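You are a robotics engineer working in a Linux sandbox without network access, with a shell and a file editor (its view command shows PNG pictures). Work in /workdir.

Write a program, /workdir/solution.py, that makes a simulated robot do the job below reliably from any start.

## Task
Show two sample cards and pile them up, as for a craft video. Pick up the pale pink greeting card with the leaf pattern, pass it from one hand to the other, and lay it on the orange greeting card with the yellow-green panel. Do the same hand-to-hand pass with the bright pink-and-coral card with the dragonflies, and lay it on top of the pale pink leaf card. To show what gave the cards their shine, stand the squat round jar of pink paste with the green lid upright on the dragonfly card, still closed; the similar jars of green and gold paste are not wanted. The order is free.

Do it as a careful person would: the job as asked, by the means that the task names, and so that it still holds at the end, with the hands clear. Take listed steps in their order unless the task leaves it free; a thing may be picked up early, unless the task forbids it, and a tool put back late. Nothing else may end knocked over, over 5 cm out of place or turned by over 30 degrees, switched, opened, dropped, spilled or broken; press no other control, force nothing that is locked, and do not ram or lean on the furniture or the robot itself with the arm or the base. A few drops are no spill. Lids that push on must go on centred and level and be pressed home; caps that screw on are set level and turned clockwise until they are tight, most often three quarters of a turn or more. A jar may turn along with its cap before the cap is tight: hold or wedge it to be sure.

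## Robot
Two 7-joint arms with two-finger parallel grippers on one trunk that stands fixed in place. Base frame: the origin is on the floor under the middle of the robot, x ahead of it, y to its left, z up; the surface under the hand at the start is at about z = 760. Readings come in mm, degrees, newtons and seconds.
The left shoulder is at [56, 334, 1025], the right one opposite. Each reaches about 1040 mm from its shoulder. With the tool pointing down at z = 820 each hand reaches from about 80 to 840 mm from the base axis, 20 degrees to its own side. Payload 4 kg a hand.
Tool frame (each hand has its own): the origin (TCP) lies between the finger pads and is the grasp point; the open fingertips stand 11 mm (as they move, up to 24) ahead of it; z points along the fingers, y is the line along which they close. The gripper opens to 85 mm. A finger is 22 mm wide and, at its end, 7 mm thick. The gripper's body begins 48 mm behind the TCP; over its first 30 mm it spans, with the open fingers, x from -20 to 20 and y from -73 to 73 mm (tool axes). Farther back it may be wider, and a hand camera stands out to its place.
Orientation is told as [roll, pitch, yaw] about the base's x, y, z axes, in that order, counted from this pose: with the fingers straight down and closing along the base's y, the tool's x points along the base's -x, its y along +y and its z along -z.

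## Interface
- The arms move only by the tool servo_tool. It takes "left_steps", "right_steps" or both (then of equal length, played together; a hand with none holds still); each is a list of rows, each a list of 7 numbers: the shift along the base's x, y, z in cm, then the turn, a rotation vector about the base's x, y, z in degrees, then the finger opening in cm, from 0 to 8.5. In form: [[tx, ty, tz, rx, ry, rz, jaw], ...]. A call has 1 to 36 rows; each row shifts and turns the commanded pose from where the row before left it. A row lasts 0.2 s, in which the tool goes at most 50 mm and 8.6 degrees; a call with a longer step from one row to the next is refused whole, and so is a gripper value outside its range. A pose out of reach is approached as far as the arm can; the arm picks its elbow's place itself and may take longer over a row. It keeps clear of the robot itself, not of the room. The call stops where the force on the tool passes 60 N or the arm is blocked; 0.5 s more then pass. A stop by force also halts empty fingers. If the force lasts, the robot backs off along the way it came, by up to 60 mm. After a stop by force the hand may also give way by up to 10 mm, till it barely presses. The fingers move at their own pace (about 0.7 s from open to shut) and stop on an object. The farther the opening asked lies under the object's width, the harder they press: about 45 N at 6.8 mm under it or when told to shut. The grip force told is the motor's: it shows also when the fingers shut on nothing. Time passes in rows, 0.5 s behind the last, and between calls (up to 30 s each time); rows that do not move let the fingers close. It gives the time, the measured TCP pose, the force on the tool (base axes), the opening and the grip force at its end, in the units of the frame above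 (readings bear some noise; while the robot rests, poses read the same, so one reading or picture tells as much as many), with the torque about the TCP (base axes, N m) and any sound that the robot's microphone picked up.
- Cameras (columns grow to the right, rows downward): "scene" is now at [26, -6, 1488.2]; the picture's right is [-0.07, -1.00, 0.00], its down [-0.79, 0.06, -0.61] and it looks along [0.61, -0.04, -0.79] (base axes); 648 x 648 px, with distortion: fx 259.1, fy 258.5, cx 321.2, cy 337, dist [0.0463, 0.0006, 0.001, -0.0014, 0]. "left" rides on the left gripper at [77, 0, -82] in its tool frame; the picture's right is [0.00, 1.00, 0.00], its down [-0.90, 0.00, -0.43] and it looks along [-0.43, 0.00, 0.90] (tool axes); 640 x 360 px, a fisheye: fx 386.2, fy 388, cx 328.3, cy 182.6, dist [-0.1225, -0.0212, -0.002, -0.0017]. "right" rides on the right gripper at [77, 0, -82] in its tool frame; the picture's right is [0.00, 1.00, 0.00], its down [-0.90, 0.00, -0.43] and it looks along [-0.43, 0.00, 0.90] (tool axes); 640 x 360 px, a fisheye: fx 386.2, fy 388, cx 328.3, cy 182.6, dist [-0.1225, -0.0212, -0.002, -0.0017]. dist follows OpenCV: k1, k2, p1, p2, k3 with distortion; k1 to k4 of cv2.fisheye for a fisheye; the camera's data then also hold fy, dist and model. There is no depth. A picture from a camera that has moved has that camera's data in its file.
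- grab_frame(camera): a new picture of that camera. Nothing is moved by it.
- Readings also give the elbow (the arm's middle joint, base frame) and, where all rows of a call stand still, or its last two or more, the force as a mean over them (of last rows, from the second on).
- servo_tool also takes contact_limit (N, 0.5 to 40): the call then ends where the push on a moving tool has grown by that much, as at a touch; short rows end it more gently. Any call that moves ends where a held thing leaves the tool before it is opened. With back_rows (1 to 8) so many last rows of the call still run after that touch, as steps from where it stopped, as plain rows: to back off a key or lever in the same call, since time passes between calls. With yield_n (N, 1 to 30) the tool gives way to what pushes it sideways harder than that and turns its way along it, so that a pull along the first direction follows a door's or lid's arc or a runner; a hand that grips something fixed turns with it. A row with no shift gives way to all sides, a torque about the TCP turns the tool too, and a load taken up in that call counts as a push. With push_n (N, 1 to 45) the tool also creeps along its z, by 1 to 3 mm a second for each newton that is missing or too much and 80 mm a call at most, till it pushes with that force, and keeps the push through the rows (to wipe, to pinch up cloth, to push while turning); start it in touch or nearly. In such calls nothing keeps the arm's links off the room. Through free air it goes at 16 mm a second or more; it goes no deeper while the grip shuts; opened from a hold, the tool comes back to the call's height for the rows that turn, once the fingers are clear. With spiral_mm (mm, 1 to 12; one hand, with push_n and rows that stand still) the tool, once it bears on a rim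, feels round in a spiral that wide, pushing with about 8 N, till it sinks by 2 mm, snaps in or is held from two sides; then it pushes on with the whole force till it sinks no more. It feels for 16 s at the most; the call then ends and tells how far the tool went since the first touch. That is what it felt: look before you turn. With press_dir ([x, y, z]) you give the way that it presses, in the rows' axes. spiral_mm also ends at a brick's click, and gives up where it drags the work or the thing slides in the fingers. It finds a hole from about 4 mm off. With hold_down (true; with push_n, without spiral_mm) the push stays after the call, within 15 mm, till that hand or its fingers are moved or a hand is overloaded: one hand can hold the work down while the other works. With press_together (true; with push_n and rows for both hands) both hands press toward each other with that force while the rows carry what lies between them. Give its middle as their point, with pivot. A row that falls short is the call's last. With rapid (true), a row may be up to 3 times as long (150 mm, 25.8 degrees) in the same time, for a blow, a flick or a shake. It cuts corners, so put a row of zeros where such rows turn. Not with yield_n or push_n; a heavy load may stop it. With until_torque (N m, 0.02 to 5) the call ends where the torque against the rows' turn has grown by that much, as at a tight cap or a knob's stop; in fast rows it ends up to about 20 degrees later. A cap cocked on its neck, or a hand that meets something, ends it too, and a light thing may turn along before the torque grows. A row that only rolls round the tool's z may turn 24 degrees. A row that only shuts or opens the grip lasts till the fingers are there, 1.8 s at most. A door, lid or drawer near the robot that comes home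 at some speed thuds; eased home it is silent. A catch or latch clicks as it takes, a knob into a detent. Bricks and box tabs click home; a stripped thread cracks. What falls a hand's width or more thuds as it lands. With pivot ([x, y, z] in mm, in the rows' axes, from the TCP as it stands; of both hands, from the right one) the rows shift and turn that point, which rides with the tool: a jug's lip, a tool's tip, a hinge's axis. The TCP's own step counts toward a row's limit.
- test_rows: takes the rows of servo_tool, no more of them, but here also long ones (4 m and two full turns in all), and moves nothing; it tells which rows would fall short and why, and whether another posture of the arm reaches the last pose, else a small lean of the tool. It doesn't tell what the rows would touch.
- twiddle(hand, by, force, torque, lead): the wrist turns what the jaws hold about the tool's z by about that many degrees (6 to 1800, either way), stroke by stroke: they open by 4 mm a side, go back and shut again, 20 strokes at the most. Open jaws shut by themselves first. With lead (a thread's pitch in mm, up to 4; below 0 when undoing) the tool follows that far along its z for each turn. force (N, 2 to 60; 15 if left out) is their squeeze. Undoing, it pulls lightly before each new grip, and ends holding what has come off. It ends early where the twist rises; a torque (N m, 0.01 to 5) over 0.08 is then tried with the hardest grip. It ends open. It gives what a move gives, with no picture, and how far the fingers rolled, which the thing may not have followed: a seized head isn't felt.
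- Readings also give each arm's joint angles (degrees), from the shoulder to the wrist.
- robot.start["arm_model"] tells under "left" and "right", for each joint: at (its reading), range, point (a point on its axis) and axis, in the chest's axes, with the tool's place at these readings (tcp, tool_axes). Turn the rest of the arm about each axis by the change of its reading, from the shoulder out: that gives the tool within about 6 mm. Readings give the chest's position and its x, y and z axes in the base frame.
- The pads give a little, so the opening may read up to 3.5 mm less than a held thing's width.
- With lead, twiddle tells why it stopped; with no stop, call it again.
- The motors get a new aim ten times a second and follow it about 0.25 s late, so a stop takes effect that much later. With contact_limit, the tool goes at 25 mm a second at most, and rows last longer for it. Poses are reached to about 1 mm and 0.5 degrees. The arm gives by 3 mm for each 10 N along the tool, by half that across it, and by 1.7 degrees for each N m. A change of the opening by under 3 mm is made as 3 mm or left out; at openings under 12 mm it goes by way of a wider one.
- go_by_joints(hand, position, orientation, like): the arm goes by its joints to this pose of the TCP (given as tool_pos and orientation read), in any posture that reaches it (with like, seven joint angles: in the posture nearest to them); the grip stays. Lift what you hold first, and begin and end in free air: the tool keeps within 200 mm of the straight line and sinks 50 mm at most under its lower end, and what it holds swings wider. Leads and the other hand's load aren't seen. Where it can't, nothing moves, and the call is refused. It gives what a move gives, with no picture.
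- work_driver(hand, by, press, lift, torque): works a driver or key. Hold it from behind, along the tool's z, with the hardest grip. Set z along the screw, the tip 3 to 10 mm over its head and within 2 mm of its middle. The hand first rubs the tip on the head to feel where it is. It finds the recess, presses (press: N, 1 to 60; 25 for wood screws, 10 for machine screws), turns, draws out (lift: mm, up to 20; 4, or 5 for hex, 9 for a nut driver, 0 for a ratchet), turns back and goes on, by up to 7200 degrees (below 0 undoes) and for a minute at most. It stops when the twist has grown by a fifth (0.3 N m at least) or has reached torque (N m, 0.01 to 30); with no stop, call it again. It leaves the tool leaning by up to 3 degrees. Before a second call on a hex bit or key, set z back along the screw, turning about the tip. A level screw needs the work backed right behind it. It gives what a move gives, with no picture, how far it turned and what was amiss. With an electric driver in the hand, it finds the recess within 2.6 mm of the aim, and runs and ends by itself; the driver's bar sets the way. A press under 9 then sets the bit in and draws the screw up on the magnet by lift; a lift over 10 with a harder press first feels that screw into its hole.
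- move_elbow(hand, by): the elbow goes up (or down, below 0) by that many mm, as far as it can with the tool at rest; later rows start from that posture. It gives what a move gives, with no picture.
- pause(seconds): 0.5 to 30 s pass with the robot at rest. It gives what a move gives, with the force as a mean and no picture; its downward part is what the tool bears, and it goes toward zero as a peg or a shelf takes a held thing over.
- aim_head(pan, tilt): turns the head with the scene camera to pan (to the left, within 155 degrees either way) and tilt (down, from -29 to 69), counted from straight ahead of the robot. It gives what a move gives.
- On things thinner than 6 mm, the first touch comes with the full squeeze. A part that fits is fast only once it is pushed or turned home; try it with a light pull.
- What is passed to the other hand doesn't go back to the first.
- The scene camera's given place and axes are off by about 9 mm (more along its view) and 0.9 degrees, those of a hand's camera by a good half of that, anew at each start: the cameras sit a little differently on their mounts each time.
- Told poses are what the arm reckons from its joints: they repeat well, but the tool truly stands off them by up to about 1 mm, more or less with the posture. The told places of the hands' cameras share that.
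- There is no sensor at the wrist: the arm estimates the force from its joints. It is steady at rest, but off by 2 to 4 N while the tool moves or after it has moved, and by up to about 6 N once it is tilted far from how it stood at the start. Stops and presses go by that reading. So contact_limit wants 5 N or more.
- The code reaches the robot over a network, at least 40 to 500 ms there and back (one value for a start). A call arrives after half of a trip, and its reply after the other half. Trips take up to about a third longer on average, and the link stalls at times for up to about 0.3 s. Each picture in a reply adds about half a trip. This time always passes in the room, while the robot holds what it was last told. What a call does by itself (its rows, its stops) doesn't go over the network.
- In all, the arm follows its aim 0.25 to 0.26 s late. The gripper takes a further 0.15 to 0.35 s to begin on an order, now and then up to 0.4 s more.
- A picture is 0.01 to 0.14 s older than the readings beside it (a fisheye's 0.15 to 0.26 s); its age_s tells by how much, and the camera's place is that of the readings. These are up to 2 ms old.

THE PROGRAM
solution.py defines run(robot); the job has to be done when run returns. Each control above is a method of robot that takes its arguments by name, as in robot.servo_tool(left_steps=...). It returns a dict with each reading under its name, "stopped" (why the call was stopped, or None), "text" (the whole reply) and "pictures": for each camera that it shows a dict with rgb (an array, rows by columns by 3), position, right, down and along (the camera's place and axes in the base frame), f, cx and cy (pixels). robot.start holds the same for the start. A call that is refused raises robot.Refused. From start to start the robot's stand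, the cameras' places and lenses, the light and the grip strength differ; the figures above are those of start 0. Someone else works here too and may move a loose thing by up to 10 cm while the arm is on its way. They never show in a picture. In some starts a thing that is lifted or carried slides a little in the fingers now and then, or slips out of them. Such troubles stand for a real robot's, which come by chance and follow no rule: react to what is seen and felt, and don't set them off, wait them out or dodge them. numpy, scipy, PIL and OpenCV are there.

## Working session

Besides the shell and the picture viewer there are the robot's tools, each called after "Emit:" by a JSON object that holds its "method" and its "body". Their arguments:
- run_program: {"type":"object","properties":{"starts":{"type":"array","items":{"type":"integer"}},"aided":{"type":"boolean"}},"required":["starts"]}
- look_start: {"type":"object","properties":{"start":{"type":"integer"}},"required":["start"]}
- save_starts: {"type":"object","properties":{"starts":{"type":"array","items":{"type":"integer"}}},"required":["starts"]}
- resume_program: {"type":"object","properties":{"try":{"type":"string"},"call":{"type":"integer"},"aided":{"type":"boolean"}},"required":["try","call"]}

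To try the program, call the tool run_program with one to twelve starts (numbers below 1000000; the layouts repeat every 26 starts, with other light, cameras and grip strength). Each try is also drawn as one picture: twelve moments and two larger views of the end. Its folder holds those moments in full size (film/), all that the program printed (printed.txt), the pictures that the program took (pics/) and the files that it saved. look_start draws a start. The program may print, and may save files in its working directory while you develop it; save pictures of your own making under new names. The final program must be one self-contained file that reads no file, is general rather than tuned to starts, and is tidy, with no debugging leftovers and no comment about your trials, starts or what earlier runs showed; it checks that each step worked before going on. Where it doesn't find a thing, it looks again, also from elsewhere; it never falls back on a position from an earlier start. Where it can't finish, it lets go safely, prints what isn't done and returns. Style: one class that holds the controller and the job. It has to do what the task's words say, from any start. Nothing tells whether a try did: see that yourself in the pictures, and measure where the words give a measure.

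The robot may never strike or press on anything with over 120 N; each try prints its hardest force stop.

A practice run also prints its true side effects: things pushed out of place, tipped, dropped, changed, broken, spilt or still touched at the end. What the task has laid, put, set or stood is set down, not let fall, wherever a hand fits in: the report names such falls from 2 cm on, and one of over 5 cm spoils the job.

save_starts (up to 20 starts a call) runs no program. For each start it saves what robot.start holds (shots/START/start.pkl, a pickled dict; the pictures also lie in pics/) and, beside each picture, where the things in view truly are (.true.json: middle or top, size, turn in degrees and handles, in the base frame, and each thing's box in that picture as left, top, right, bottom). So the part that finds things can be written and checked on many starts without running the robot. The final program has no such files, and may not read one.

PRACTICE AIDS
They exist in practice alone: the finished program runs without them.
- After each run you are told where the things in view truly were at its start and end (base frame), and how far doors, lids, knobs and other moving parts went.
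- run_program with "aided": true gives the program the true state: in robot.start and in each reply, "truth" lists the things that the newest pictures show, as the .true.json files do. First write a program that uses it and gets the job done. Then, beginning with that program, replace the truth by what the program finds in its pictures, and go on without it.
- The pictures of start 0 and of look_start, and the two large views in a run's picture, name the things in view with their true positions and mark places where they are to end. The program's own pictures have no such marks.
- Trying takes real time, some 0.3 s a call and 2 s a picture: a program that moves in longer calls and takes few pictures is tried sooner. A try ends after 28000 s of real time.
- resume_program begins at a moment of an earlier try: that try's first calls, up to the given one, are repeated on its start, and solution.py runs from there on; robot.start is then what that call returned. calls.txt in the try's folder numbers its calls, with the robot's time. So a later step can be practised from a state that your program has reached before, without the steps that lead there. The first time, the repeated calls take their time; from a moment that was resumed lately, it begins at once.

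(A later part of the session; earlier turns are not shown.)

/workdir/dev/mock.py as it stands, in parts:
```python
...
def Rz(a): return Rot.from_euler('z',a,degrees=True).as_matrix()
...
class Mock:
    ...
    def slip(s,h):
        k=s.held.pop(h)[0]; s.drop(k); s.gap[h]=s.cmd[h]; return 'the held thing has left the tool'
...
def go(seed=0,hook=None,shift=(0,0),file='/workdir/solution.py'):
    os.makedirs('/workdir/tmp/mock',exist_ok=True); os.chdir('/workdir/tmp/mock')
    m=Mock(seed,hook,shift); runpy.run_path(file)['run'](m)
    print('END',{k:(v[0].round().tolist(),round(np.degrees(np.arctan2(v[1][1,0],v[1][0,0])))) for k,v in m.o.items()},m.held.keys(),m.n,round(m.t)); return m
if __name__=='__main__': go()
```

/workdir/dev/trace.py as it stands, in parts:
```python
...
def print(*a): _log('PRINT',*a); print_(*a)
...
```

View /workdir/runs/019_start7/film.png

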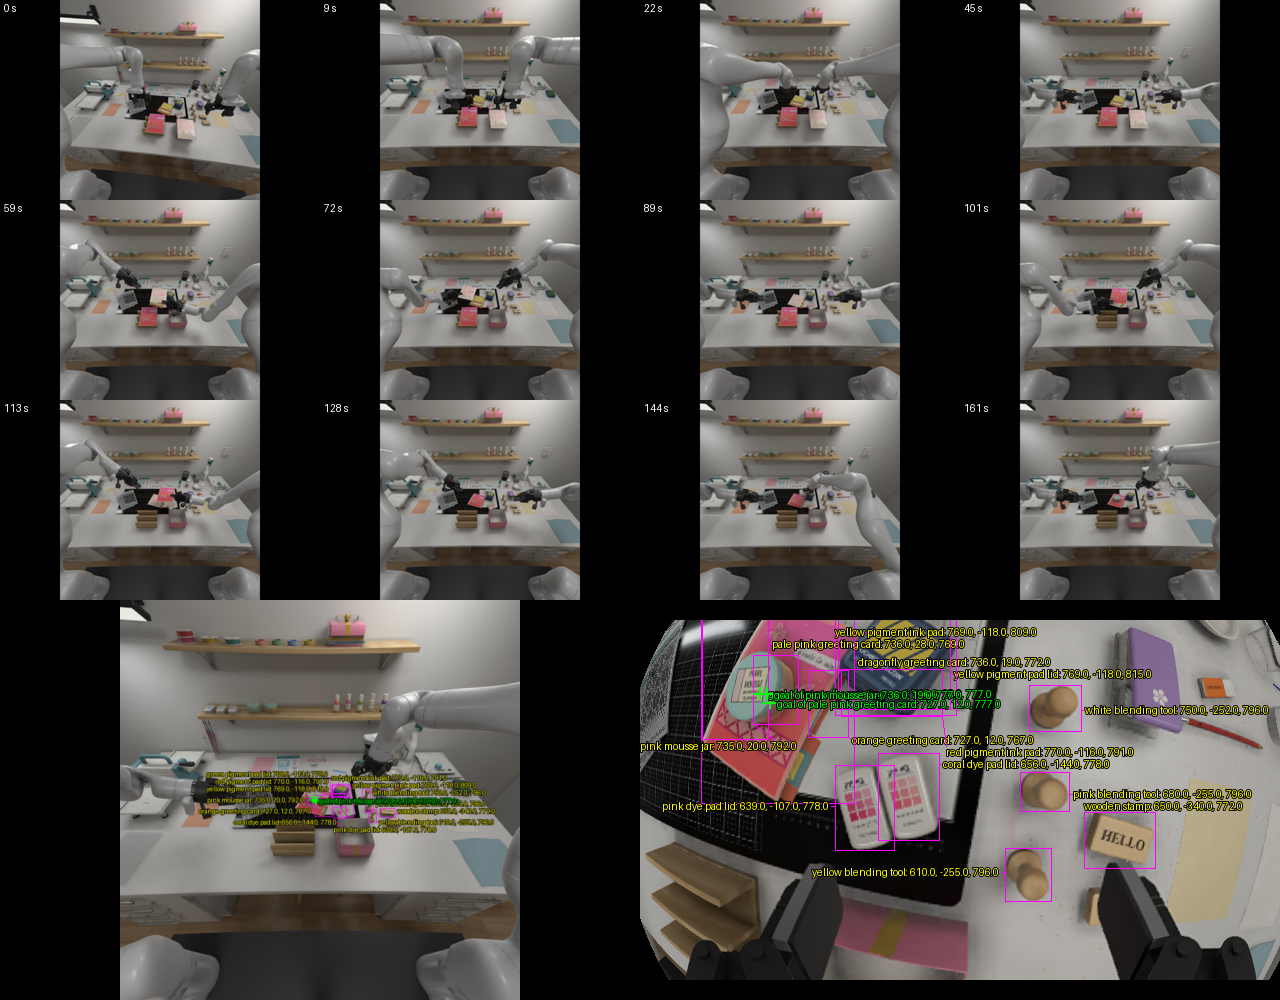

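```bash
cd /workdir/dev; nproc; cat > inject.py <<'E'
import sys,io,contextlib,numpy as np,traceback,cv2,os
from multiprocessing import Pool
import mock
cv2.setNumThreads(1)
def case(a):
    kind,k,n,d=a
    done=[]
    def hook(m):
        if done or m.n<n: return
        if kind=='move':
            if k in [v[0] for v in m.held.values()]: return
            done.append(m.n); m.o[k][0]=m.o[k][0]+[d[0],d[1],0]; m.o[k][1]=mock.Rz(d[2])@m.o[k][1]
            if k=='P' and m.o[k][0][2]>850: m.box=m.box+d[:2]
            if k=='D' and m.o[k][0][2]>840: m.rack=m.rack+d[:2]
        else:
            hs=[h for h,v in m.held.items() if v[0]==k]
            if len(hs)==1: done.append(m.n); return m.slip(hs[0])
    out=io.StringIO()
    with contextlib.redirect_stdout(out):
        try: mock.go(n,hook,file='/workdir/dev/main.py')
        except Exception: print('CRASH',traceback.format_exc())
    L=[l for l in out.getvalue().split('\n') if l and not l.startswith('  reach')]
    return a,done,L
if __name__=='__main__':
    cases=eval(sys.argv[1])
    with Pool(int(os.environ.get('NP',4))) as p:
        for a,done,L in p.imap(case,cases):
            print(a,done); [print('    ',l.replace('.0,',',').replace('.0]',']').replace('dict_keys','')[:230]) for l in L[-5:]]; sys.stdout.flush()
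E
time OMP_NUM_THREADS=1 python3 inject.py "[('move','J',4,(-20,95,0)),('move','J',30,(-60,-80,0)),('move','J',48,(-30,90,0)),('move','J',50,(30,-90,0)),('move','O',3,(0,95,15)),('move','O',6,(-30,90,-20)),('move','O',12,(50,80,20)),('move','O',22,(-60,70,0)),('move','P',3,(-30,-90,10)),('move','P',11,(-20,-60,10)),('move','P',12,(20,-40,-10)),('move','D',29,(0,90,15))]"
```

```text
2
('move', 'J', 4, (-20, 95, 0)) [4]
     Done: both cards are passed and piled up, and the jar stands on top.
     END {'P': ([728, 70, 771], -20), 'D': ([731, 75, 773], -20), 'O': ([727, 62, 768], -21), 'J': ([731, 75, 813], 2)} ([]) 57 128
('move', 'J', 30, (-60, -80, 0)) [30]
     Done: both cards are passed and piled up, and the jar stands on top.
     END {'P': ([728, 70, 771], -20), 'D': ([731, 75, 773], -20), 'O': ([727, 62, 768], -21), 'J': ([731, 76, 813], 2)} ([]) 59 135
('move', 'J', 48, (-30, 90, 0)) [48]
     Done: both cards are passed and piled up, and the jar stands on top.
     END {'P': ([728, 70, 771], -20), 'D': ([731, 75, 773], -20), 'O': ([727, 62, 768], -21), 'J': ([731, 75, 813], 2)} ([]) 59 131
('move', 'J', 50, (30, -90, 0)) [50]
     Done: both cards are passed and piled up, and the jar stands on top.
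     END {'P': ([728, 70, 771], -20), 'D': ([731, 75, 773], -20), 'O': ([727, 62, 768], -21), 'J': ([731, 75, 813], 2)} ([]) 60 137
('move', 'O', 3, (0, 95, 15)) [3]
     Done: both cards are passed and piled up, and the jar stands on top.
     END {'P': ([725, 152, 771], -5), 'D': ([726, 158, 773], -5), 'O': ([727, 157, 768], -6), 'J': ([727, 158, 813], 2)} ([]) 57 134
('move', 'O', 6, (-30, 90, -20)) [6]
     Done: both cards are passed and piled up, and the jar stands on top.
     END {'P': ([693, 149, 771], -35), 'D': ([697, 153, 773], -35), 'O': ([697, 152, 768], -41), 'J': ([698, 154, 813], 2)} ([]) 59 136
('move', 'O', 12, (50, 80, 20)) [12]
     Done: both cards are passed and piled up, and the jar stands on top.
     END {'P': ([775, 137, 771], 0), 'D': ([776, 143, 773], 0), 'O': ([777, 142, 768], -1), 'J': ([776, 143, 813], 2)} ([]) 59 136
('move', 'O', 22, (-60, 70, 0)) [22]
     Done: both cards are passed and piled up, and the jar stands on top.
     END {'P': ([728, 70, 769], -20), 'D': ([729, 77, 771], -20), 'O': ([667, 132, 768], -21), 'J': ([729, 79, 811], 2)} ([]) 57 131
('move', 'P', 3, (-30, -90, 10)) [3]
     Done: both cards are passed and piled up, and the jar stands on top.
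     END {'P': ([728, 70, 771], -20), 'D': ([731, 75, 773], -20), 'O': ([727, 62, 768], -21), 'J': ([731, 75, 813], 2)} ([]) 57 132
('move', 'P', 11, (-20, -60, 10)) [11]
     Done: both cards are passed and piled up, and the jar stands on top.
     END {'P': ([728, 70, 771], -20), 'D': ([731, 75, 773], -20), 'O': ([727, 62, 768], -21), 'J': ([732, 75, 813], 2)} ([]) 60 138
('move', 'P', 12, (20, -40, -10)) [24]
     Done: both cards are passed and piled up, and the jar stands on top.
     END {'P': ([748, 30, 771], -30), 'D': ([751, 35, 773], -30), 'O': ([727, 62, 768], -21), 'J': ([752, 35, 813], 2)} ([]) 57 130
('move', 'D', 29, (0, 90, 15)) [29]
     Done: both cards are passed and piled up, and the jar stands on top.
     END {'P': ([728, 70, 771], -20), 'D': ([731, 75, 773], -20), 'O': ([727, 62, 768], -21), 'J': ([731, 75, 813], 2)} ([]) 58 134
real	2m19.872s
user	4m35.398s
sys	0m0.544s
```

```bash
cd /workdir/dev; time NP=2 OMP_NUM_THREADS=1 python3 inject.py "[('slip','P',1,0),('slip','P',15,0),('slip','P',19,0),('slip','P',21,0),('slip','P',23,0),('slip','P',24,0),('slip','D',33,0),('slip','D',39,0),('slip','D',42,0),('slip','J',1,0),('slip','J',52,0),('slip','J',54,0)]"
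```

```text
('slip', 'P', 1, 0) [12]
     Done: both cards are passed and piled up, and the jar stands on top.
     END {'P': ([728, 70, 771], -20), 'D': ([731, 75, 773], -20), 'O': ([727, 62, 768], -21), 'J': ([731, 75, 813], 2)} ([]) 62 138
('slip', 'P', 15, 0) [15]
     Stopped: the held thing has left the tool. Not done: pass the pale pink card and lay it on the orange card; pass the dragonfly card and lay it on the pale pink card; stand the jar of pink paste on the dragonfly card.
     END {'P': ([620, 0, 769], -5), 'D': ([483, 132, 849], 0), 'O': ([727, 62, 768], -21), 'J': ([857, -59, 806], 2)} ([]) 19 43
('slip', 'P', 19, 0) [19]
     Stopped: the held thing has left the tool. Not done: pass the pale pink card and lay it on the orange card; pass the dragonfly card and lay it on the pale pink card; stand the jar of pink paste on the dragonfly card.
     END {'P': ([620, 0, 769], -5), 'D': ([483, 132, 849], 0), 'O': ([727, 62, 768], -21), 'J': ([857, -59, 806], 2)} ([]) 23 50
('slip', 'P', 21, 0) [21]
     Stopped: the held thing has left the tool. Not done: pass the pale pink card and lay it on the orange card; pass the dragonfly card and lay it on the pale pink card; stand the jar of pink paste on the dragonfly card.
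     END {'P': ([681, 152, 769], -10), 'D': ([483, 132, 849], 0), 'O': ([727, 62, 768], -21), 'J': ([857, -59, 806], 2)} ([]) 25 56
('slip', 'P', 23, 0) [23]
     Done: both cards are passed and piled up, and the jar stands on top.
     END {'P': ([733, 84, 771], -20), 'D': ([736, 89, 773], -20), 'O': ([727, 62, 768], -21), 'J': ([737, 90, 813], 2)} ([]) 54 123
('slip', 'P', 24, 0) []
     Done: both cards are passed and piled up, and the jar stands on top.
     END {'P': ([728, 70, 771], -20), 'D': ([731, 75, 773], -20), 'O': ([727, 62, 768], -21), 'J': ([731, 75, 813], 2)} ([]) 57 131
('slip', 'D', 33, 0) [33]
     Stopped: the held thing has left the tool. Not done: pass the dragonfly card and lay it on the pale pink card; stand the jar of pink paste on the dragonfly card.
     END {'P': ([728, 70, 771], -20), 'D': ([498, 132, 849], 0), 'O': ([727, 62, 768], -21), 'J': ([857, -59, 806], 2)} ([]) 37 81
('slip', 'D', 39, 0) [39]
     Stopped: the held thing has left the tool. Not done: pass the dragonfly card and lay it on the pale pink card; stand the jar of pink paste on the dragonfly card.
     END {'P': ([728, 70, 771], -20), 'D': ([637, -10, 769], -8), 'O': ([727, 62, 768], -21), 'J': ([857, -59, 806], 2)} ([]) 43 94
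('slip', 'D', 42, 0) [42]
     Done: both cards are passed and piled up, and the jar stands on top.
     END {'P': ([728, 70, 771], -20), 'D': ([725, 61, 773], -20), 'O': ([727, 62, 768], -21), 'J': ([726, 61, 813], 2)} ([]) 54 124
('slip', 'J', 1, 0) [52]
     Done: both cards are passed and piled up, and the jar stands on top.
     END {'P': ([728, 70, 771], -20), 'D': ([731, 75, 773], -20), 'O': ([727, 62, 768], -21), 'J': ([731, 76, 813], 2)} ([]) 63 139
('slip', 'J', 52, 0) [52]
     Done: both cards are passed and piled up, and the jar stands on top.
     END {'P': ([728, 70, 771], -20), 'D': ([731, 75, 773], -20), 'O': ([727, 62, 768], -21), 'J': ([731, 75, 813], 2)} ([]) 63 139
('slip', 'J', 54, 0) [54]
     Done: both cards are passed and piled up, and the jar stands on top.
     END {'P': ([728, 70, 771], -20), 'D': ([731, 75, 773], -20), 'O': ([727, 62, 768], -21), 'J': ([731, 76, 813], 2)} ([]) 57 128
real	2m16.439s
user	4m20.675s
sys	0m0.498s
```

Emit:
{"method": "run_program", "body": {"starts": [100,101,102,103,104,105,106,107,108,109,110,111]}}

```text
start 100: the program ran to its end; ended at 179 s after 91 calls; force stops 0; side effects: none; picture: runs/020_start100/film.png
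truly, at the start (base frame, mm): pale pink greeting card middle [450.0, -100.0, 857.0], turned -90.0 degrees; orange greeting card middle [727.0, 62.0, 767.0], turned -111.0 degrees; dragonfly greeting card middle [483.0, 132.0, 847.0], turned -90.0 degrees; pink mousse jar middle [857.0, -59.0, 784.0], turned -88.0 degrees; pale pink greeting card front middle [450.0, -100.0, 859.0], turned to -0.0 degrees (shut 0.0, open 178.0); dragonfly greeting card front middle [483.0, 132.0, 849.0], turned to -0.0 degrees (shut 0.0, open 178.0); wooden card rack middle [480.0, 150.0, 803.0], turned -90.0 degrees; gift box middle [480.0, -100.0, 808.0], turned -90.0 degrees; yellow blending tool middle [610.0, -205.0, 796.0], turned -90.0 degrees; pink dye pad lid middle [639.0, -57.0, 778.0], turned -66.0 degrees; coral dye pad lid middle [656.0, -94.0, 778.0], turned -66.0 degrees; pink dye ink pad middle [639.0, -57.0, 773.0], turned -66.0 degrees; wooden stamp middle [585.0, -305.0, 772.0], turned -82.0 degrees; pink blending tool middle [680.0, -205.0, 796.0], turned -90.0 degrees; wooden stamp middle [650.0, -290.0, 772.0], turned -96.0 degrees; orange card flap middle [685.0, 75.0, 768.0], turned to -0.0 degrees (shut 0.0, open 178.0)
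truly, at the end (base frame, mm): pale pink greeting card middle [735.0, 75.0, 769.0], turned -109.0 degrees; orange greeting card middle [727.0, 62.0, 767.0], turned -111.0 degrees; dragonfly greeting card middle [737.0, 67.0, 772.0], turned -108.0 degrees; pink mousse jar middle [734.0, 67.0, 792.0], turned -88.0 degrees; pink blending tool middle [680.0, -205.0, 796.0], turned -90.0 degrees; yellow blending tool middle [610.0, -205.0, 796.0], turned -90.0 degrees; white blending tool middle [750.0, -202.0, 796.0], turned -90.0 degrees; wooden stamp middle [650.0, -290.0, 772.0], turned -96.0 degrees; coral dye pad lid middle [656.0, -94.0, 778.0], turned -66.0 degrees; wooden card rack middle [480.0, 150.0, 803.0], turned -90.0 degrees; coral dye ink pad middle [656.0, -94.0, 773.0], turned -66.0 degrees; yellow pigment pad lid middle [769.0, -68.0, 815.0], turned -119.0 degrees; wooden stamp middle [585.0, -305.0, 772.0], turned -82.0 degrees; punch lever middle [799.0, -290.0, 807.0], turned to -0.0 degrees (shut 0.0, open 15.0); yellow pigment ink pad middle [769.0, -68.0, 809.0], turned -119.0 degrees; pink dye pad lid middle [639.0, -57.0, 778.0], turned -66.0 degrees
truly, parts that move: pale pink greeting card front turns from 0 (shut) to 178 (open) degrees: -0 at the start, -0 to -0 on the way, -0 at the end; dragonfly greeting card front turns from 0 (shut) to 178 (open) degrees: -0 at the start, -0 to -0 on the way, -0 at the end; orange card flap turns from 0 (shut) to 178 (open) degrees: -0 at the start, -0 to -0 on the way, -0 at the end; leaf folder flap turns from 0 (shut) to 178 (open) degrees: -0 at the start, -0 to -0 on the way, -0 at the end; flower folder flap turns from 0 (shut) to 178 (open) degrees: -0 at the start, -0 to -0 on the way, -0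 at the end; punch lever turns from 0 (shut) to 15 (open) degrees: -0 at the start, -0 to -0 on the way, -0 at the end
Done: both cards are passed and piled up, and the jar stands on top.

start 101: the program ran to its end; ended at 160 s after 91 calls; force stops 0; side effects: none; picture: runs/020_start101/film.png
truly, at the start (base frame, mm): pale pink greeting card middle [450.0, -100.0, 857.0], turned -90.0 degrees; orange greeting card middle [727.0, 62.0, 767.0], turned -111.0 degrees; dragonfly greeting card middle [483.0, 132.0, 847.0], turned -90.0 degrees; pink mousse jar middle [857.0, -59.0, 784.0], turned -88.0 degrees; dragonfly greeting card front middle [483.0, 132.0, 849.0], turned to -0.0 degrees (shut 0.0, open 178.0); pale pink greeting card front middle [450.0, -100.0, 859.0], turned to -0.0 degrees (shut 0.0, open 178.0); wooden card rack middle [480.0, 150.0, 803.0], turned -90.0 degrees; gift box middle [480.0, -100.0, 808.0], turned -90.0 degrees; yellow blending tool middle [610.0, -205.0, 796.0], turned -90.0 degrees; pink blending tool middle [680.0, -205.0, 796.0], turned -90.0 degrees; wooden stamp middle [585.0, -305.0, 772.0], turned -82.0 degrees; coral dye pad lid middle [656.0, -94.0, 778.0], turned -66.0 degrees; pink dye pad lid middle [639.0, -57.0, 778.0], turned -66.0 degrees; coral dye ink pad middle [656.0, -94.0, 773.0], turned -66.0 degrees; wooden stamp middle [650.0, -290.0, 772.0], turned -96.0 degrees; pink dye ink pad middle [639.0, -57.0, 773.0], turned -66.0 degrees
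truly, at the end (base frame, mm): pale pink greeting card middle [736.0, 77.0, 769.0], turned -109.0 degrees; orange greeting card middle [727.0, 62.0, 767.0], turned -111.0 degrees; dragonfly greeting card middle [736.0, 69.0, 772.0], turned -108.0 degrees; pink mousse jar middle [735.0, 70.0, 792.0], turned -88.0 degrees; pink blending tool middle [680.0, -205.0, 796.0], turned -90.0 degrees; yellow blending tool middle [610.0, -205.0, 796.0], turned -90.0 degrees; white blending tool middle [750.0, -202.0, 796.0], turned -90.0 degrees; coral dye pad lid middle [656.0, -94.0, 778.0], turned -66.0 degrees; wooden stamp middle [650.0, -290.0, 772.0], turned -96.0 degrees; wooden card rack middle [480.0, 150.0, 803.0], turned -90.0 degrees; coral dye ink pad middle [656.0, -94.0, 773.0], turned -66.0 degrees; yellow pigment pad lid middle [769.0, -68.0, 815.0], turned -119.0 degrees; wooden stamp middle [585.0, -305.0, 772.0], turned -82.0 degrees; punch lever middle [799.0, -290.0, 807.0], turned to -0.0 degrees (shut 0.0, open 15.0); yellow pigment ink pad middle [769.0, -68.0, 809.0], turned -119.0 degrees; pink dye pad lid middle [639.0, -57.0, 778.0], turned -66.0 degrees
truly, parts that move: dragonfly greeting card front turns from 0 (shut) to 178 (open) degrees: -0 at the start, -0 to -0 on the way, -0 at the end; pale pink greeting card front turns from 0 (shut) to 178 (open) degrees: -0 at the start, -0 to -0 on the way, -0 at the end; leaf folder flap turns from 0 (shut) to 178 (open) degrees: -0 at the start, -0 to -0 on the way, -0 at the end; flower folder flap turns from 0 (shut) to 178 (open) degrees: -0 at the start, -0 to -0 on the way, -0 at the end; orange card flap turns from 0 (shut) to 178 (open) degrees: -0 at the start, -0 to -0 on the way, -0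 at the end; punch lever turns from 0 (shut) to 15 (open) degrees: -0 at the start, -0 to -0 on the way, -0 at the end
Done: both cards are passed and piled up, and the jar stands on top.

start 102: the program ran to its end; ended at 180 s after 91 calls; force stops 0; side effects: none; picture: runs/020_start102/film.png
truly, at the start (base frame, mm): pale pink greeting card middle [450.0, -100.0, 857.0], turned -90.0 degrees; orange greeting card middle [727.0, 62.0, 767.0], turned -111.0 degrees; dragonfly greeting card middle [483.0, 132.0, 847.0], turned -90.0 degrees; dragonfly greeting card front middle [483.0, 132.0, 849.0], turned to -0.0 degrees (shut 0.0, open 178.0); pale pink greeting card front middle [450.0, -100.0, 859.0], turned to -0.0 degrees (shut 0.0, open 178.0); wooden card rack middle [480.0, 150.0, 803.0], turned -90.0 degrees; gift box middle [480.0, -100.0, 808.0], turned -90.0 degrees; yellow blending tool middle [610.0, -205.0, 796.0], turned -90.0 degrees; leaf folder flap middle [707.0, 389.0, 769.0], turned to -0.0 degrees (shut 0.0, open 178.0); leaf embossing folder middle [707.0, 389.0, 767.0], turned -59.0 degrees; pink dye pad lid middle [639.0, -57.0, 778.0], turned -66.0 degrees; flower folder flap middle [739.0, 354.0, 774.0], turned to -0.0 degrees (shut 0.0, open 178.0); coral dye pad lid middle [656.0, -94.0, 778.0], turned -66.0 degrees; flower embossing folder middle [739.0, 354.0, 772.0], turned -68.0 degrees; wooden stamp middle [585.0, -305.0, 772.0], turned -82.0 degrees; pink dye ink pad middle [639.0, -57.0, 773.0], turned -66.0 degrees
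truly, at the end (base frame, mm): pale pink greeting card middle [735.0, 77.0, 769.0], turned -109.0 degrees; orange greeting card middle [727.0, 62.0, 767.0], turned -111.0 degrees; dragonfly greeting card middle [736.0, 70.0, 772.0], turned -110.0 degrees; pink mousse jar middle [735.0, 69.0, 792.0], turned -88.0 degrees; pink blending tool middle [680.0, -205.0, 796.0], turned -90.0 degrees; yellow blending tool middle [610.0, -205.0, 796.0], turned -90.0 degrees; white blending tool middle [750.0, -202.0, 796.0], turned -90.0 degrees; wooden stamp middle [650.0, -290.0, 772.0], turned -96.0 degrees; coral dye pad lid middle [656.0, -94.0, 778.0], turned -66.0 degrees; wooden card rack middle [480.0, 150.0, 803.0], turned -90.0 degrees; coral dye ink pad middle [656.0, -94.0, 773.0], turned -66.0 degrees; yellow pigment pad lid middle [769.0, -68.0, 815.0], turned -119.0 degrees; wooden stamp middle [585.0, -305.0, 772.0], turned -82.0 degrees; punch lever middle [799.0, -290.0, 807.0], turned to -0.0 degrees (shut 0.0, open 15.0); yellow pigment ink pad middle [769.0, -68.0, 809.0], turned -119.0 degrees; pink dye pad lid middle [639.0, -57.0, 778.0], turned -66.0 degrees
truly, parts that move: dragonfly greeting card front turns from 0 (shut) to 178 (open) degrees: -0 at the start, -0 to -0 on the way, -0 at the end; pale pink greeting card front turns from 0 (shut) to 178 (open) degrees: -0 at the start, -0 to -0 on the way, -0 at the end; leaf folder flap turns from 0 (shut) to 178 (open) degrees: -0 at the start, -0 to -0 on the way, -0 at the end; flower folder flap turns from 0 (shut) to 178 (open) degrees: -0 at the start, -0 to -0 on the way, -0 at the end; orange card flap turns from 0 (shut) to 178 (open) degrees: -0 at the start, -0 to -0 on the way, -0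 at the end; punch lever turns from 0 (shut) to 15 (open) degrees: -0 at the start, -0 to -0 on the way, -0 at the end
Done: both cards are passed and piled up, and the jar stands on top.

start 103: the program ran to its end; ended at 163 s after 91 calls; force stops 0; side effects: none; picture: runs/020_start103/film.png
truly, at the start (base frame, mm): pale pink greeting card middle [450.0, -100.0, 857.0], turned -90.0 degrees; orange greeting card middle [727.0, 62.0, 767.0], turned -111.0 degrees; dragonfly greeting card middle [483.0, 133.0, 847.0], turned -90.0 degrees; pink mousse jar middle [857.0, -59.0, 784.0], turned -88.0 degrees; dragonfly greeting card front middle [483.0, 133.0, 849.0], turned to -0.0 degrees (shut 0.0, open 178.0); pale pink greeting card front middle [450.0, -100.0, 859.0], turned to -0.0 degrees (shut 0.0, open 178.0); wooden card rack middle [480.0, 150.0, 803.0], turned -90.0 degrees; gift box middle [480.0, -100.0, 808.0], turned -90.0 degrees; yellow blending tool middle [610.0, -205.0, 796.0], turned -90.0 degrees; wooden stamp middle [585.0, -305.0, 772.0], turned -82.0 degrees; orange card flap middle [685.0, 75.0, 768.0], turned to -0.0 degrees (shut 0.0, open 178.0); pink dye pad lid middle [639.0, -57.0, 778.0], turned -66.0 degrees; coral dye pad lid middle [656.0, -94.0, 778.0], turned -66.0 degrees; pink blending tool middle [680.0, -205.0, 796.0], turned -90.0 degrees; pink dye ink pad middle [639.0, -57.0, 773.0], turned -66.0 degrees; coral dye ink pad middle [656.0, -94.0, 773.0], turned -66.0 degrees
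truly, at the end (base frame, mm): pale pink greeting card middle [735.0, 77.0, 769.0], turned -109.0 degrees; orange greeting card middle [727.0, 62.0, 767.0], turned -111.0 degrees; dragonfly greeting card middle [737.0, 69.0, 772.0], turned -109.0 degrees; pink mousse jar middle [736.0, 68.0, 792.0], turned -88.0 degrees; pink blending tool middle [680.0, -205.0, 796.0], turned -90.0 degrees; yellow blending tool middle [610.0, -205.0, 796.0], turned -90.0 degrees; white blending tool middle [750.0, -202.0, 796.0], turned -90.0 degrees; wooden stamp middle [650.0, -290.0, 772.0], turned -96.0 degrees; coral dye pad lid middle [656.0, -94.0, 778.0], turned -66.0 degrees; wooden card rack middle [480.0, 150.0, 803.0], turned -90.0 degrees; coral dye ink pad middle [656.0, -94.0, 773.0], turned -66.0 degrees; yellow pigment pad lid middle [770.0, -68.0, 815.0], turned -119.0 degrees; wooden stamp middle [585.0, -305.0, 772.0], turned -82.0 degrees; punch lever middle [799.0, -290.0, 807.0], turned to -0.0 degrees (shut 0.0, open 15.0); yellow pigment ink pad middle [770.0, -68.0, 809.0], turned -119.0 degrees; pink dye pad lid middle [639.0, -57.0, 778.0], turned -66.0 degrees
truly, parts that move: dragonfly greeting card front turns from 0 (shut) to 178 (open) degrees: -0 at the start, -0 to -0 on the way, -0 at the end; pale pink greeting card front turns from 0 (shut) to 178 (open) degrees: -0 at the start, -0 to -0 on the way, -0 at the end; orange card flap turns from 0 (shut) to 178 (open) degrees: -0 at the start, -0 to -0 on the way, -0 at the end; leaf folder flap turns from 0 (shut) to 178 (open) degrees: -0 at the start, -0 to -0 on the way, -0 at the end; flower folder flap turns from 0 (shut) to 178 (open) degrees: -0 at the start, -0 to -0 on the way, -0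 at the end; punch lever turns from 0 (shut) to 15 (open) degrees: -0 at the start, -0 to -0 on the way, -0 at the end
Done: both cards are passed and piled up, and the jar stands on top.

start 104: the program ran to its end; ended at 186 s after 92 calls; force stops 0; side effects: none; picture: runs/020_start104/film.png
truly, at the start (base frame, mm): pale pink greeting card middle [500.0, -50.0, 857.0], turned -90.0 degrees; orange greeting card middle [777.0, 112.0, 767.0], turned -111.0 degrees; dragonfly greeting card middle [533.0, 182.0, 847.0], turned -90.0 degrees; pink mousse jar middle [907.0, -9.0, 784.0], turned -88.0 degrees; pale pink greeting card front middle [500.0, -50.0, 859.0], turned to -0.0 degrees (shut 0.0, open 178.0); dragonfly greeting card front middle [533.0, 182.0, 849.0], turned to -0.0 degrees (shut 0.0, open 178.0); gift box middle [530.0, -50.0, 808.0], turned -90.0 degrees; wooden card rack middle [530.0, 200.0, 803.0], turned -90.0 degrees; yellow blending tool middle [660.0, -155.0, 796.0], turned -90.0 degrees; wooden stamp middle [635.0, -255.0, 772.0], turned -82.0 degrees; pink dye pad lid middle [689.0, -7.0, 778.0], turned -66.0 degrees; coral dye pad lid middle [706.0, -44.0, 778.0], turned -66.0 degrees; pink dye ink pad middle [689.0, -7.0, 773.0], turned -66.0 degrees; coral dye ink pad middle [706.0, -44.0, 773.0], turned -66.0 degrees; pink blending tool middle [730.0, -155.0, 796.0], turned -90.0 degrees; wooden stamp middle [700.0, -240.0, 772.0], turned -96.0 degrees
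truly, at the end (base frame, mm): pale pink greeting card middle [783.0, 123.0, 769.0], turned -108.0 degrees; orange greeting card middle [777.0, 112.0, 767.0], turned -111.0 degrees; dragonfly greeting card middle [784.0, 116.0, 772.0], turned -109.0 degrees; pink mousse jar middle [783.0, 116.0, 792.0], turned -88.0 degrees; wooden stamp middle [635.0, -255.0, 772.0], turned -82.0 degrees; wooden card rack middle [530.0, 200.0, 803.0], turned -90.0 degrees; pink mousse lid middle [783.0, 116.0, 808.0], turned -88.0 degrees; orange card flap middle [735.0, 125.0, 768.0], turned to -0.0 degrees (shut 0.0, open 178.0); yellow blending tool middle [660.0, -155.0, 796.0], turned -90.0 degrees; wooden stamp middle [700.0, -240.0, 772.0], turned -96.0 degrees; pale pink greeting card front middle [783.0, 123.0, 771.0], turned to -0.0 degrees (shut 0.0, open 178.0); dragonfly greeting card front middle [784.0, 116.0, 773.0], turned to -0.0 degrees (shut 0.0, open 178.0); glass craft mat middle [795.0, 197.0, 763.0], turned -90.0 degrees; cream card panel middle [695.0, -385.0, 760.0], turned -87.0 degrees; gift box middle [530.0, -50.0, 809.0], turned -90.0 degrees; pink blending tool middle [730.0, -155.0, 796.0], turned -90.0 degrees
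truly, parts that move: pale pink greeting card front turns from 0 (shut) to 178 (open) degrees: -0 at the start, -0 to -0 on the way, -0 at the end; dragonfly greeting card front turns from 0 (shut) to 178 (open) degrees: -0 at the start, -0 to -0 on the way, -0 at the end; leaf folder flap turns from 0 (shut) to 178 (open) degrees: -0 at the start, -0 to -0 on the way, -0 at the end; orange card flap turns from 0 (shut) to 178 (open) degrees: -0 at the start, -0 to -0 on the way, -0 at the end; punch lever turns from 0 (shut) to 15 (open) degrees: -0 at the start, -0 to -0 on the way, -0 at the end; flower folder flap turns from 0 (shut) to 178 (open) degrees: -0 at the start, -0 to -0 on the way, -0 at the end
Done: both cards are passed and piled up, and the jar stands on top.

start 105: the program ran to its end; ended at 151 s after 91 calls; force stops 0; side effects: none; picture: runs/020_start105/film.png
truly, at the start (base frame, mm): pale pink greeting card middle [450.0, -150.0, 857.0], turned -90.0 degrees; orange greeting card middle [727.0, 12.0, 767.0], turned -111.0 degrees; dragonfly greeting card middle [483.0, 82.0, 847.0], turned -90.0 degrees; pink mousse jar middle [857.0, -109.0, 784.0], turned -88.0 degrees; pale pink greeting card front middle [450.0, -150.0, 859.0], turned to -0.0 degrees (shut 0.0, open 178.0); dragonfly greeting card front middle [483.0, 82.0, 849.0], turned to -0.0 degrees (shut 0.0, open 178.0); gift box middle [480.0, -150.0, 808.0], turned -90.0 degrees; yellow blending tool middle [610.0, -255.0, 796.0], turned -90.0 degrees; wooden card rack middle [480.0, 100.0, 803.0], turned -90.0 degrees; wooden stamp middle [585.0, -355.0, 772.0], turned -82.0 degrees; pink blending tool middle [680.0, -255.0, 796.0],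 turned -90.0 degrees; wooden stamp middle [650.0, -340.0, 772.0], turned -96.0 degrees; coral dye pad lid middle [656.0, -144.0, 778.0], turned -66.0 degrees; coral dye ink pad middle [656.0, -144.0, 773.0], turned -66.0 degrees; pink dye pad lid middle [639.0, -107.0, 778.0], turned -66.0 degrees; pink dye ink pad middle [639.0, -107.0, 773.0], turned -66.0 degrees
truly, at the end (base frame, mm): pale pink greeting card middle [733.0, 24.0, 769.0], turned -107.0 degrees; orange greeting card middle [727.0, 12.0, 767.0], turned -111.0 degrees; dragonfly greeting card middle [735.0, 19.0, 772.0], turned -108.0 degrees; pink mousse jar middle [734.0, 19.0, 792.0], turned -88.0 degrees; pink blending tool middle [680.0, -255.0, 796.0], turned -90.0 degrees; yellow blending tool middle [610.0, -255.0, 796.0], turned -90.0 degrees; coral dye pad lid middle [656.0, -144.0, 778.0], turned -66.0 degrees; yellow pigment pad lid middle [769.0, -118.0, 815.0], turned -119.0 degrees; white blending tool middle [750.0, -252.0, 796.0], turned -90.0 degrees; pink dye pad lid middle [639.0, -107.0, 778.0], turned -66.0 degrees; yellow pigment ink pad middle [769.0, -118.0, 809.0], turned -119.0 degrees; pink dye ink pad middle [639.0, -107.0, 773.0], turned -66.0 degrees; red pigment pad lid middle [770.0, -116.0, 797.0], turned -114.0 degrees; red pigment ink pad middle [770.0, -116.0, 791.0], turned -114.0 degrees; green pigment pad lid middle [768.0, -113.0, 779.0], turned -112.0 degrees; wooden stamp middle [650.0, -340.0, 772.0], turned -96.0 degrees
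truly, parts that move: pale pink greeting card front turns from 0 (shut) to 178 (open) degrees: -0 at the start, -0 to -0 on the way, -0 at the end; dragonfly greeting card front turns from 0 (shut) to 178 (open) degrees: -0 at the start, -0 to -0 on the way, -0 at the end; leaf folder flap turns from 0 (shut) to 178 (open) degrees: -0 at the start, -0 to -0 on the way, -0 at the end; orange card flap turns from 0 (shut) to 178 (open) degrees: -0 at the start, -0 to -0 on the way, -0 at the end; punch lever turns from 0 (shut) to 15 (open) degrees: -0 at the start, -0 to -0 on the way, -0 at the end; flower folder flap turns from 0 (shut) to 178 (open) degrees: -0 at the start, -0 to -0 on the way, -0 at the end
Done: both cards are passed and piled up, and the jar stands on top.

start 106: the program ran to its end; ended at 163 s after 91 calls; force stops 0; side effects: none; picture: runs/020_start106/film.png
truly, at the start (base frame, mm): pale pink greeting card middle [450.0, -100.0, 857.0], turned -90.0 degrees; orange greeting card middle [727.0, 62.0, 767.0], turned -111.0 degrees; dragonfly greeting card middle [483.0, 132.0, 847.0], turned -90.0 degrees; pink mousse jar middle [857.0, -59.0, 784.0], turned -88.0 degrees; dragonfly greeting card front middle [483.0, 132.0, 849.0], turned to -0.0 degrees (shut 0.0, open 178.0); pale pink greeting card front middle [450.0, -100.0, 859.0], turned to -0.0 degrees (shut 0.0, open 178.0); wooden card rack middle [480.0, 150.0, 803.0], turned -90.0 degrees; gift box middle [480.0, -100.0, 808.0], turned -90.0 degrees; yellow blending tool middle [610.0, -205.0, 796.0], turned -90.0 degrees; wooden stamp middle [585.0, -305.0, 772.0], turned -82.0 degrees; pink blending tool middle [680.0, -205.0, 796.0],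 turned -90.0 degrees; wooden stamp middle [650.0, -290.0, 772.0], turned -96.0 degrees; coral dye pad lid middle [656.0, -94.0, 778.0], turned -66.0 degrees; pink dye pad lid middle [639.0, -57.0, 778.0], turned -66.0 degrees; coral dye ink pad middle [656.0, -94.0, 773.0], turned -66.0 degrees; orange card flap middle [685.0, 75.0, 768.0], turned to -0.0 degrees (shut 0.0, open 178.0)
truly, at the end (base frame, mm): pale pink greeting card middle [735.0, 74.0, 769.0], turned -106.0 degrees; orange greeting card middle [727.0, 62.0, 767.0], turned -111.0 degrees; dragonfly greeting card middle [735.0, 65.0, 772.0], turned -106.0 degrees; pink mousse jar middle [735.0, 66.0, 792.0], turned -88.0 degrees; pink blending tool middle [680.0, -205.0, 796.0], turned -90.0 degrees; yellow blending tool middle [610.0, -205.0, 796.0], turned -90.0 degrees; white blending tool middle [750.0, -202.0, 796.0], turned -90.0 degrees; coral dye pad lid middle [656.0, -94.0, 778.0], turned -66.0 degrees; wooden stamp middle [650.0, -290.0, 772.0], turned -96.0 degrees; wooden card rack middle [480.0, 150.0, 803.0], turned -90.0 degrees; coral dye ink pad middle [656.0, -94.0, 773.0], turned -66.0 degrees; yellow pigment pad lid middle [769.0, -68.0, 815.0], turned -119.0 degrees; wooden stamp middle [585.0, -305.0, 772.0], turned -82.0 degrees; punch lever middle [799.0, -290.0, 807.0], turned to -0.0 degrees (shut 0.0, open 15.0); yellow pigment ink pad middle [769.0, -68.0, 809.0], turned -119.0 degrees; pink dye pad lid middle [639.0, -57.0, 778.0], turned -66.0 degrees
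truly, parts that move: dragonfly greeting card front turns from 0 (shut) to 178 (open) degrees: -0 at the start, -0 to -0 on the way, -0 at the end; pale pink greeting card front turns from 0 (shut) to 178 (open) degrees: -0 at the start, -0 to -0 on the way, -0 at the end; orange card flap turns from 0 (shut) to 178 (open) degrees: -0 at the start, -0 to -0 on the way, -0 at the end; leaf folder flap turns from 0 (shut) to 178 (open) degrees: -0 at the start, -0 to -0 on the way, -0 at the end; flower folder flap turns from 0 (shut) to 178 (open) degrees: -0 at the start, -0 to -0 on the way, -0 at the end; punch lever turns from 0 (shut) to 15 (open) degrees: -0 at the start, -0 to -0 on the way, -0 at the end
Done: both cards are passed and piled up, and the jar stands on top.

start 107: the program ran to its end; ended at 144 s after 91 calls; force stops 0; side effects: none; picture: runs/020_start107/film.png
truly, at the start (base frame, mm): pale pink greeting card middle [500.0, -50.0, 857.0], turned -90.0 degrees; orange greeting card middle [777.0, 112.0, 767.0], turned -111.0 degrees; dragonfly greeting card middle [533.0, 182.0, 847.0], turned -90.0 degrees; pink mousse jar middle [907.0, -9.0, 784.0], turned -88.0 degrees; pale pink greeting card front middle [500.0, -50.0, 859.0], turned to -0.0 degrees (shut 0.0, open 178.0); dragonfly greeting card front middle [533.0, 182.0, 849.0], turned to -0.0 degrees (shut 0.0, open 178.0); gift box middle [530.0, -50.0, 808.0], turned -90.0 degrees; wooden card rack middle [530.0, 200.0, 803.0], turned -90.0 degrees; yellow blending tool middle [660.0, -155.0, 796.0], turned -90.0 degrees; wooden stamp middle [635.0, -255.0, 772.0], turned -82.0 degrees; pink blending tool middle [730.0, -155.0, 796.0], turned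 -90.0 degrees; wooden stamp middle [700.0, -240.0, 772.0], turned -96.0 degrees; coral dye pad lid middle [706.0, -44.0, 778.0], turned -66.0 degrees; coral dye ink pad middle [706.0, -44.0, 773.0], turned -66.0 degrees; pink dye pad lid middle [689.0, -7.0, 778.0], turned -66.0 degrees; pink dye ink pad middle [689.0, -7.0, 773.0], turned -66.0 degrees
truly, at the end (base frame, mm): pale pink greeting card middle [778.0, 111.0, 770.0], turned -107.0 degrees; dragonfly greeting card middle [781.0, 106.0, 782.0], turned -107.0 degrees; pink mousse jar middle [907.0, -9.0, 784.0], turned -88.0 degrees; glass craft mat middle [795.0, 197.0, 763.0], turned -90.0 degrees; flower folder flap middle [789.0, 404.0, 774.0], turned to -0.0 degrees (shut 0.0, open 178.0); flower embossing folder middle [789.0, 404.0, 772.0], turned -68.0 degrees; orange card flap middle [735.0, 124.0, 768.0], turned to -0.0 degrees (shut 0.0, open 178.0); dragonfly greeting card front middle [781.0, 106.0, 784.0], turned to -0.0 degrees (shut 0.0, open 178.0); pale pink greeting card front middle [778.0, 111.0, 771.0], turned to -0.0 degrees (shut 0.0, open 178.0); leaf folder flap middle [757.0, 439.0, 769.0], turned to -0.0 degrees (shut 0.0, open 178.0); leaf embossing folder middle [757.0, 439.0, 767.0], turned -59.0 degrees; flower folder sleeve middle [819.0, 416.0, 773.0], turned -68.0 degrees; leaf folder sleeve middle [784.0, 455.0, 768.0], turned -59.0 degrees; wooden card rack middle [530.0, 200.0, 803.0], turned -90.0 degrees; yellow pigment pad lid middle [820.0, -18.0, 815.0], turned -119.0 degrees; yellow pigment ink pad middle [820.0, -18.0, 809.0], turned -119.0 degrees
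truly, parts that move: pale pink greeting card front turns from 0 (shut) to 178 (open) degrees: -0 at the start, -0 to -0 on the way, -0 at the end; dragonfly greeting card front turns from 0 (shut) to 178 (open) degrees: -0 at the start, -0 to -0 on the way, -0 at the end; leaf folder flap turns from 0 (shut) to 178 (open) degrees: -0 at the start, -0 to -0 on the way, -0 at the end; orange card flap turns from 0 (shut) to 178 (open) degrees: -0 at the start, -0 to -0 on the way, -0 at the end; punch lever turns from 0 (shut) to 15 (open) degrees: -0 at the start, -0 to -0 on the way, -0 at the end; flower folder flap turns from 0 (shut) to 178 (open) degrees: -0 at the start, -0 to -0 on the way, -0 at the end
Stopped: the dragonfly card is not to be seen. Not done: pass the dragonfly card and lay it on the pale pink card; stand the jar of pink paste on the dragonfly card.

start 108: the program ran to its end; ended at 199 s after 91 calls; force stops 0; side effects: none; picture: runs/020_start108/film.png
truly, at the start (base frame, mm): pale pink greeting card middle [450.0, -150.0, 857.0], turned -90.0 degrees; orange greeting card middle [727.0, 12.0, 767.0], turned -111.0 degrees; dragonfly greeting card middle [483.0, 82.0, 847.0], turned -90.0 degrees; pink mousse jar middle [857.0, -109.0, 784.0], turned -88.0 degrees; pale pink greeting card front middle [450.0, -150.0, 859.0], turned to -0.0 degrees (shut 0.0, open 178.0); dragonfly greeting card front middle [483.0, 82.0, 849.0], turned to -0.0 degrees (shut 0.0, open 178.0); gift box middle [480.0, -150.0, 808.0], turned -90.0 degrees; yellow blending tool middle [610.0, -255.0, 796.0], turned -90.0 degrees; wooden card rack middle [480.0, 100.0, 803.0], turned -90.0 degrees; wooden stamp middle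 [585.0, -355.0, 772.0], turned -82.0 degrees; pink blending tool middle [680.0, -255.0, 796.0], turned -90.0 degrees; coral dye pad lid middle [656.0, -144.0, 778.0], turned -66.0 degrees; wooden stamp middle [650.0, -340.0, 772.0], turned -96.0 degrees; pink dye pad lid middle [639.0, -107.0, 778.0], turned -66.0 degrees; coral dye ink pad middle [656.0, -144.0, 773.0], turned -66.0 degrees; pink dye ink pad middle [639.0, -107.0, 773.0], turned -66.0 degrees
truly, at the end (base frame, mm): pale pink greeting card middle [734.0, 23.0, 769.0], turned -108.0 degrees; orange greeting card middle [727.0, 12.0, 767.0], turned -111.0 degrees; dragonfly greeting card middle [735.0, 16.0, 772.0], turned -108.0 degrees; pink mousse jar middle [732.0, 16.0, 792.0], turned -88.0 degrees; pink blending tool middle [680.0, -255.0, 796.0], turned -90.0 degrees; yellow blending tool middle [610.0, -255.0, 796.0], turned -90.0 degrees; coral dye pad lid middle [656.0, -144.0, 778.0], turned -66.0 degrees; yellow pigment pad lid middle [769.0, -118.0, 815.0], turned -119.0 degrees; white blending tool middle [750.0, -252.0, 796.0], turned -90.0 degrees; pink dye pad lid middle [639.0, -107.0, 778.0], turned -66.0 degrees; yellow pigment ink pad middle [769.0, -118.0, 809.0], turned -119.0 degrees; pink dye ink pad middle [639.0, -107.0, 773.0], turned -66.0 degrees; red pigment pad lid middle [770.0, -116.0, 797.0], turned -114.0 degrees; red pigment ink pad middle [770.0, -116.0, 791.0], turned -114.0 degrees; green pigment pad lid middle [768.0, -113.0, 779.0], turned -112.0 degrees; wooden stamp middle [650.0, -340.0, 772.0], turned -96.0 degrees
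truly, parts that move: pale pink greeting card front turns from 0 (shut) to 178 (open) degrees: -0 at the start, -0 to -0 on the way, -0 at the end; dragonfly greeting card front turns from 0 (shut) to 178 (open) degrees: -0 at the start, -0 to -0 on the way, -0 at the end; leaf folder flap turns from 0 (shut) to 178 (open) degrees: -0 at the start, -0 to -0 on the way, -0 at the end; orange card flap turns from 0 (shut) to 178 (open) degrees: -0 at the start, -0 to -0 on the way, -0 at the end; punch lever turns from 0 (shut) to 15 (open) degrees: -0 at the start, -0 to -0 on the way, -0 at the end; flower folder flap turns from 0 (shut) to 178 (open) degrees: -0 at the start, -0 to -0 on the way, -0 at the end
Done: both cards are passed and piled up, and the jar stands on top.

start 109: the program ran to its end; ended at 157 s after 91 calls; force stops 0; side effects: none; picture: runs/020_start109/film.png
truly, at the start (base frame, mm): pale pink greeting card middle [450.0, -100.0, 857.0], turned -90.0 degrees; orange greeting card middle [727.0, 62.0, 767.0], turned -111.0 degrees; dragonfly greeting card middle [483.0, 132.0, 847.0], turned -90.0 degrees; pink mousse jar middle [857.0, -59.0, 784.0], turned -88.0 degrees; dragonfly greeting card front middle [483.0, 132.0, 849.0], turned to -0.0 degrees (shut 0.0, open 178.0); pale pink greeting card front middle [450.0, -100.0, 859.0], turned to -0.0 degrees (shut 0.0, open 178.0); wooden card rack middle [480.0, 150.0, 803.0], turned -90.0 degrees; gift box middle [480.0, -100.0, 808.0], turned -90.0 degrees; yellow blending tool middle [610.0, -205.0, 796.0], turned -90.0 degrees; wooden stamp middle [585.0, -305.0, 772.0], turned -82.0 degrees; pink blending tool middle [680.0, -205.0, 796.0],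 turned -90.0 degrees; wooden stamp middle [650.0, -290.0, 772.0], turned -96.0 degrees; coral dye pad lid middle [656.0, -94.0, 778.0], turned -66.0 degrees; coral dye ink pad middle [656.0, -94.0, 773.0], turned -66.0 degrees; pink dye pad lid middle [639.0, -57.0, 778.0], turned -66.0 degrees; pink dye ink pad middle [639.0, -57.0, 773.0], turned -66.0 degrees
truly, at the end (base frame, mm): pale pink greeting card middle [734.0, 75.0, 769.0], turned -108.0 degrees; orange greeting card middle [727.0, 62.0, 767.0], turned -111.0 degrees; dragonfly greeting card middle [734.0, 68.0, 772.0], turned -107.0 degrees; pink mousse jar middle [734.0, 69.0, 792.0], turned -88.0 degrees; pink blending tool middle [680.0, -205.0, 796.0], turned -90.0 degrees; yellow blending tool middle [610.0, -205.0, 796.0], turned -90.0 degrees; white blending tool middle [750.0, -202.0, 796.0], turned -90.0 degrees; coral dye pad lid middle [656.0, -94.0, 778.0], turned -66.0 degrees; wooden stamp middle [650.0, -290.0, 772.0], turned -96.0 degrees; wooden card rack middle [480.0, 150.0, 803.0], turned -90.0 degrees; coral dye ink pad middle [656.0, -94.0, 773.0], turned -66.0 degrees; yellow pigment pad lid middle [769.0, -68.0, 815.0], turned -119.0 degrees; wooden stamp middle [585.0, -305.0, 772.0], turned -82.0 degrees; punch lever middle [799.0, -290.0, 807.0], turned to -0.0 degrees (shut 0.0, open 15.0); yellow pigment ink pad middle [769.0, -68.0, 809.0], turned -119.0 degrees; pink dye pad lid middle [639.0, -57.0, 778.0], turned -66.0 degrees
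truly, parts that move: dragonfly greeting card front turns from 0 (shut) to 178 (open) degrees: -0 at the start, -0 to -0 on the way, -0 at the end; pale pink greeting card front turns from 0 (shut) to 178 (open) degrees: -0 at the start, -0 to -0 on the way, -0 at the end; leaf folder flap turns from 0 (shut) to 178 (open) degrees: -0 at the start, -0 to -0 on the way, -0 at the end; flower folder flap turns from 0 (shut) to 178 (open) degrees: -0 at the start, -0 to -0 on the way, -0 at the end; orange card flap turns from 0 (shut) to 178 (open) degrees: -0 at the start, -0 to -0 on the way, -0 at the end; punch lever turns from 0 (shut) to 15 (open) degrees: -0 at the start, -0 to -0 on the way, -0 at the end
Done: both cards are passed and piled up, and the jar stands on top.

start 110: the program ran to its end; ended at 170 s after 92 calls; force stops 0; side effects: none; picture: runs/020_start110/film.png
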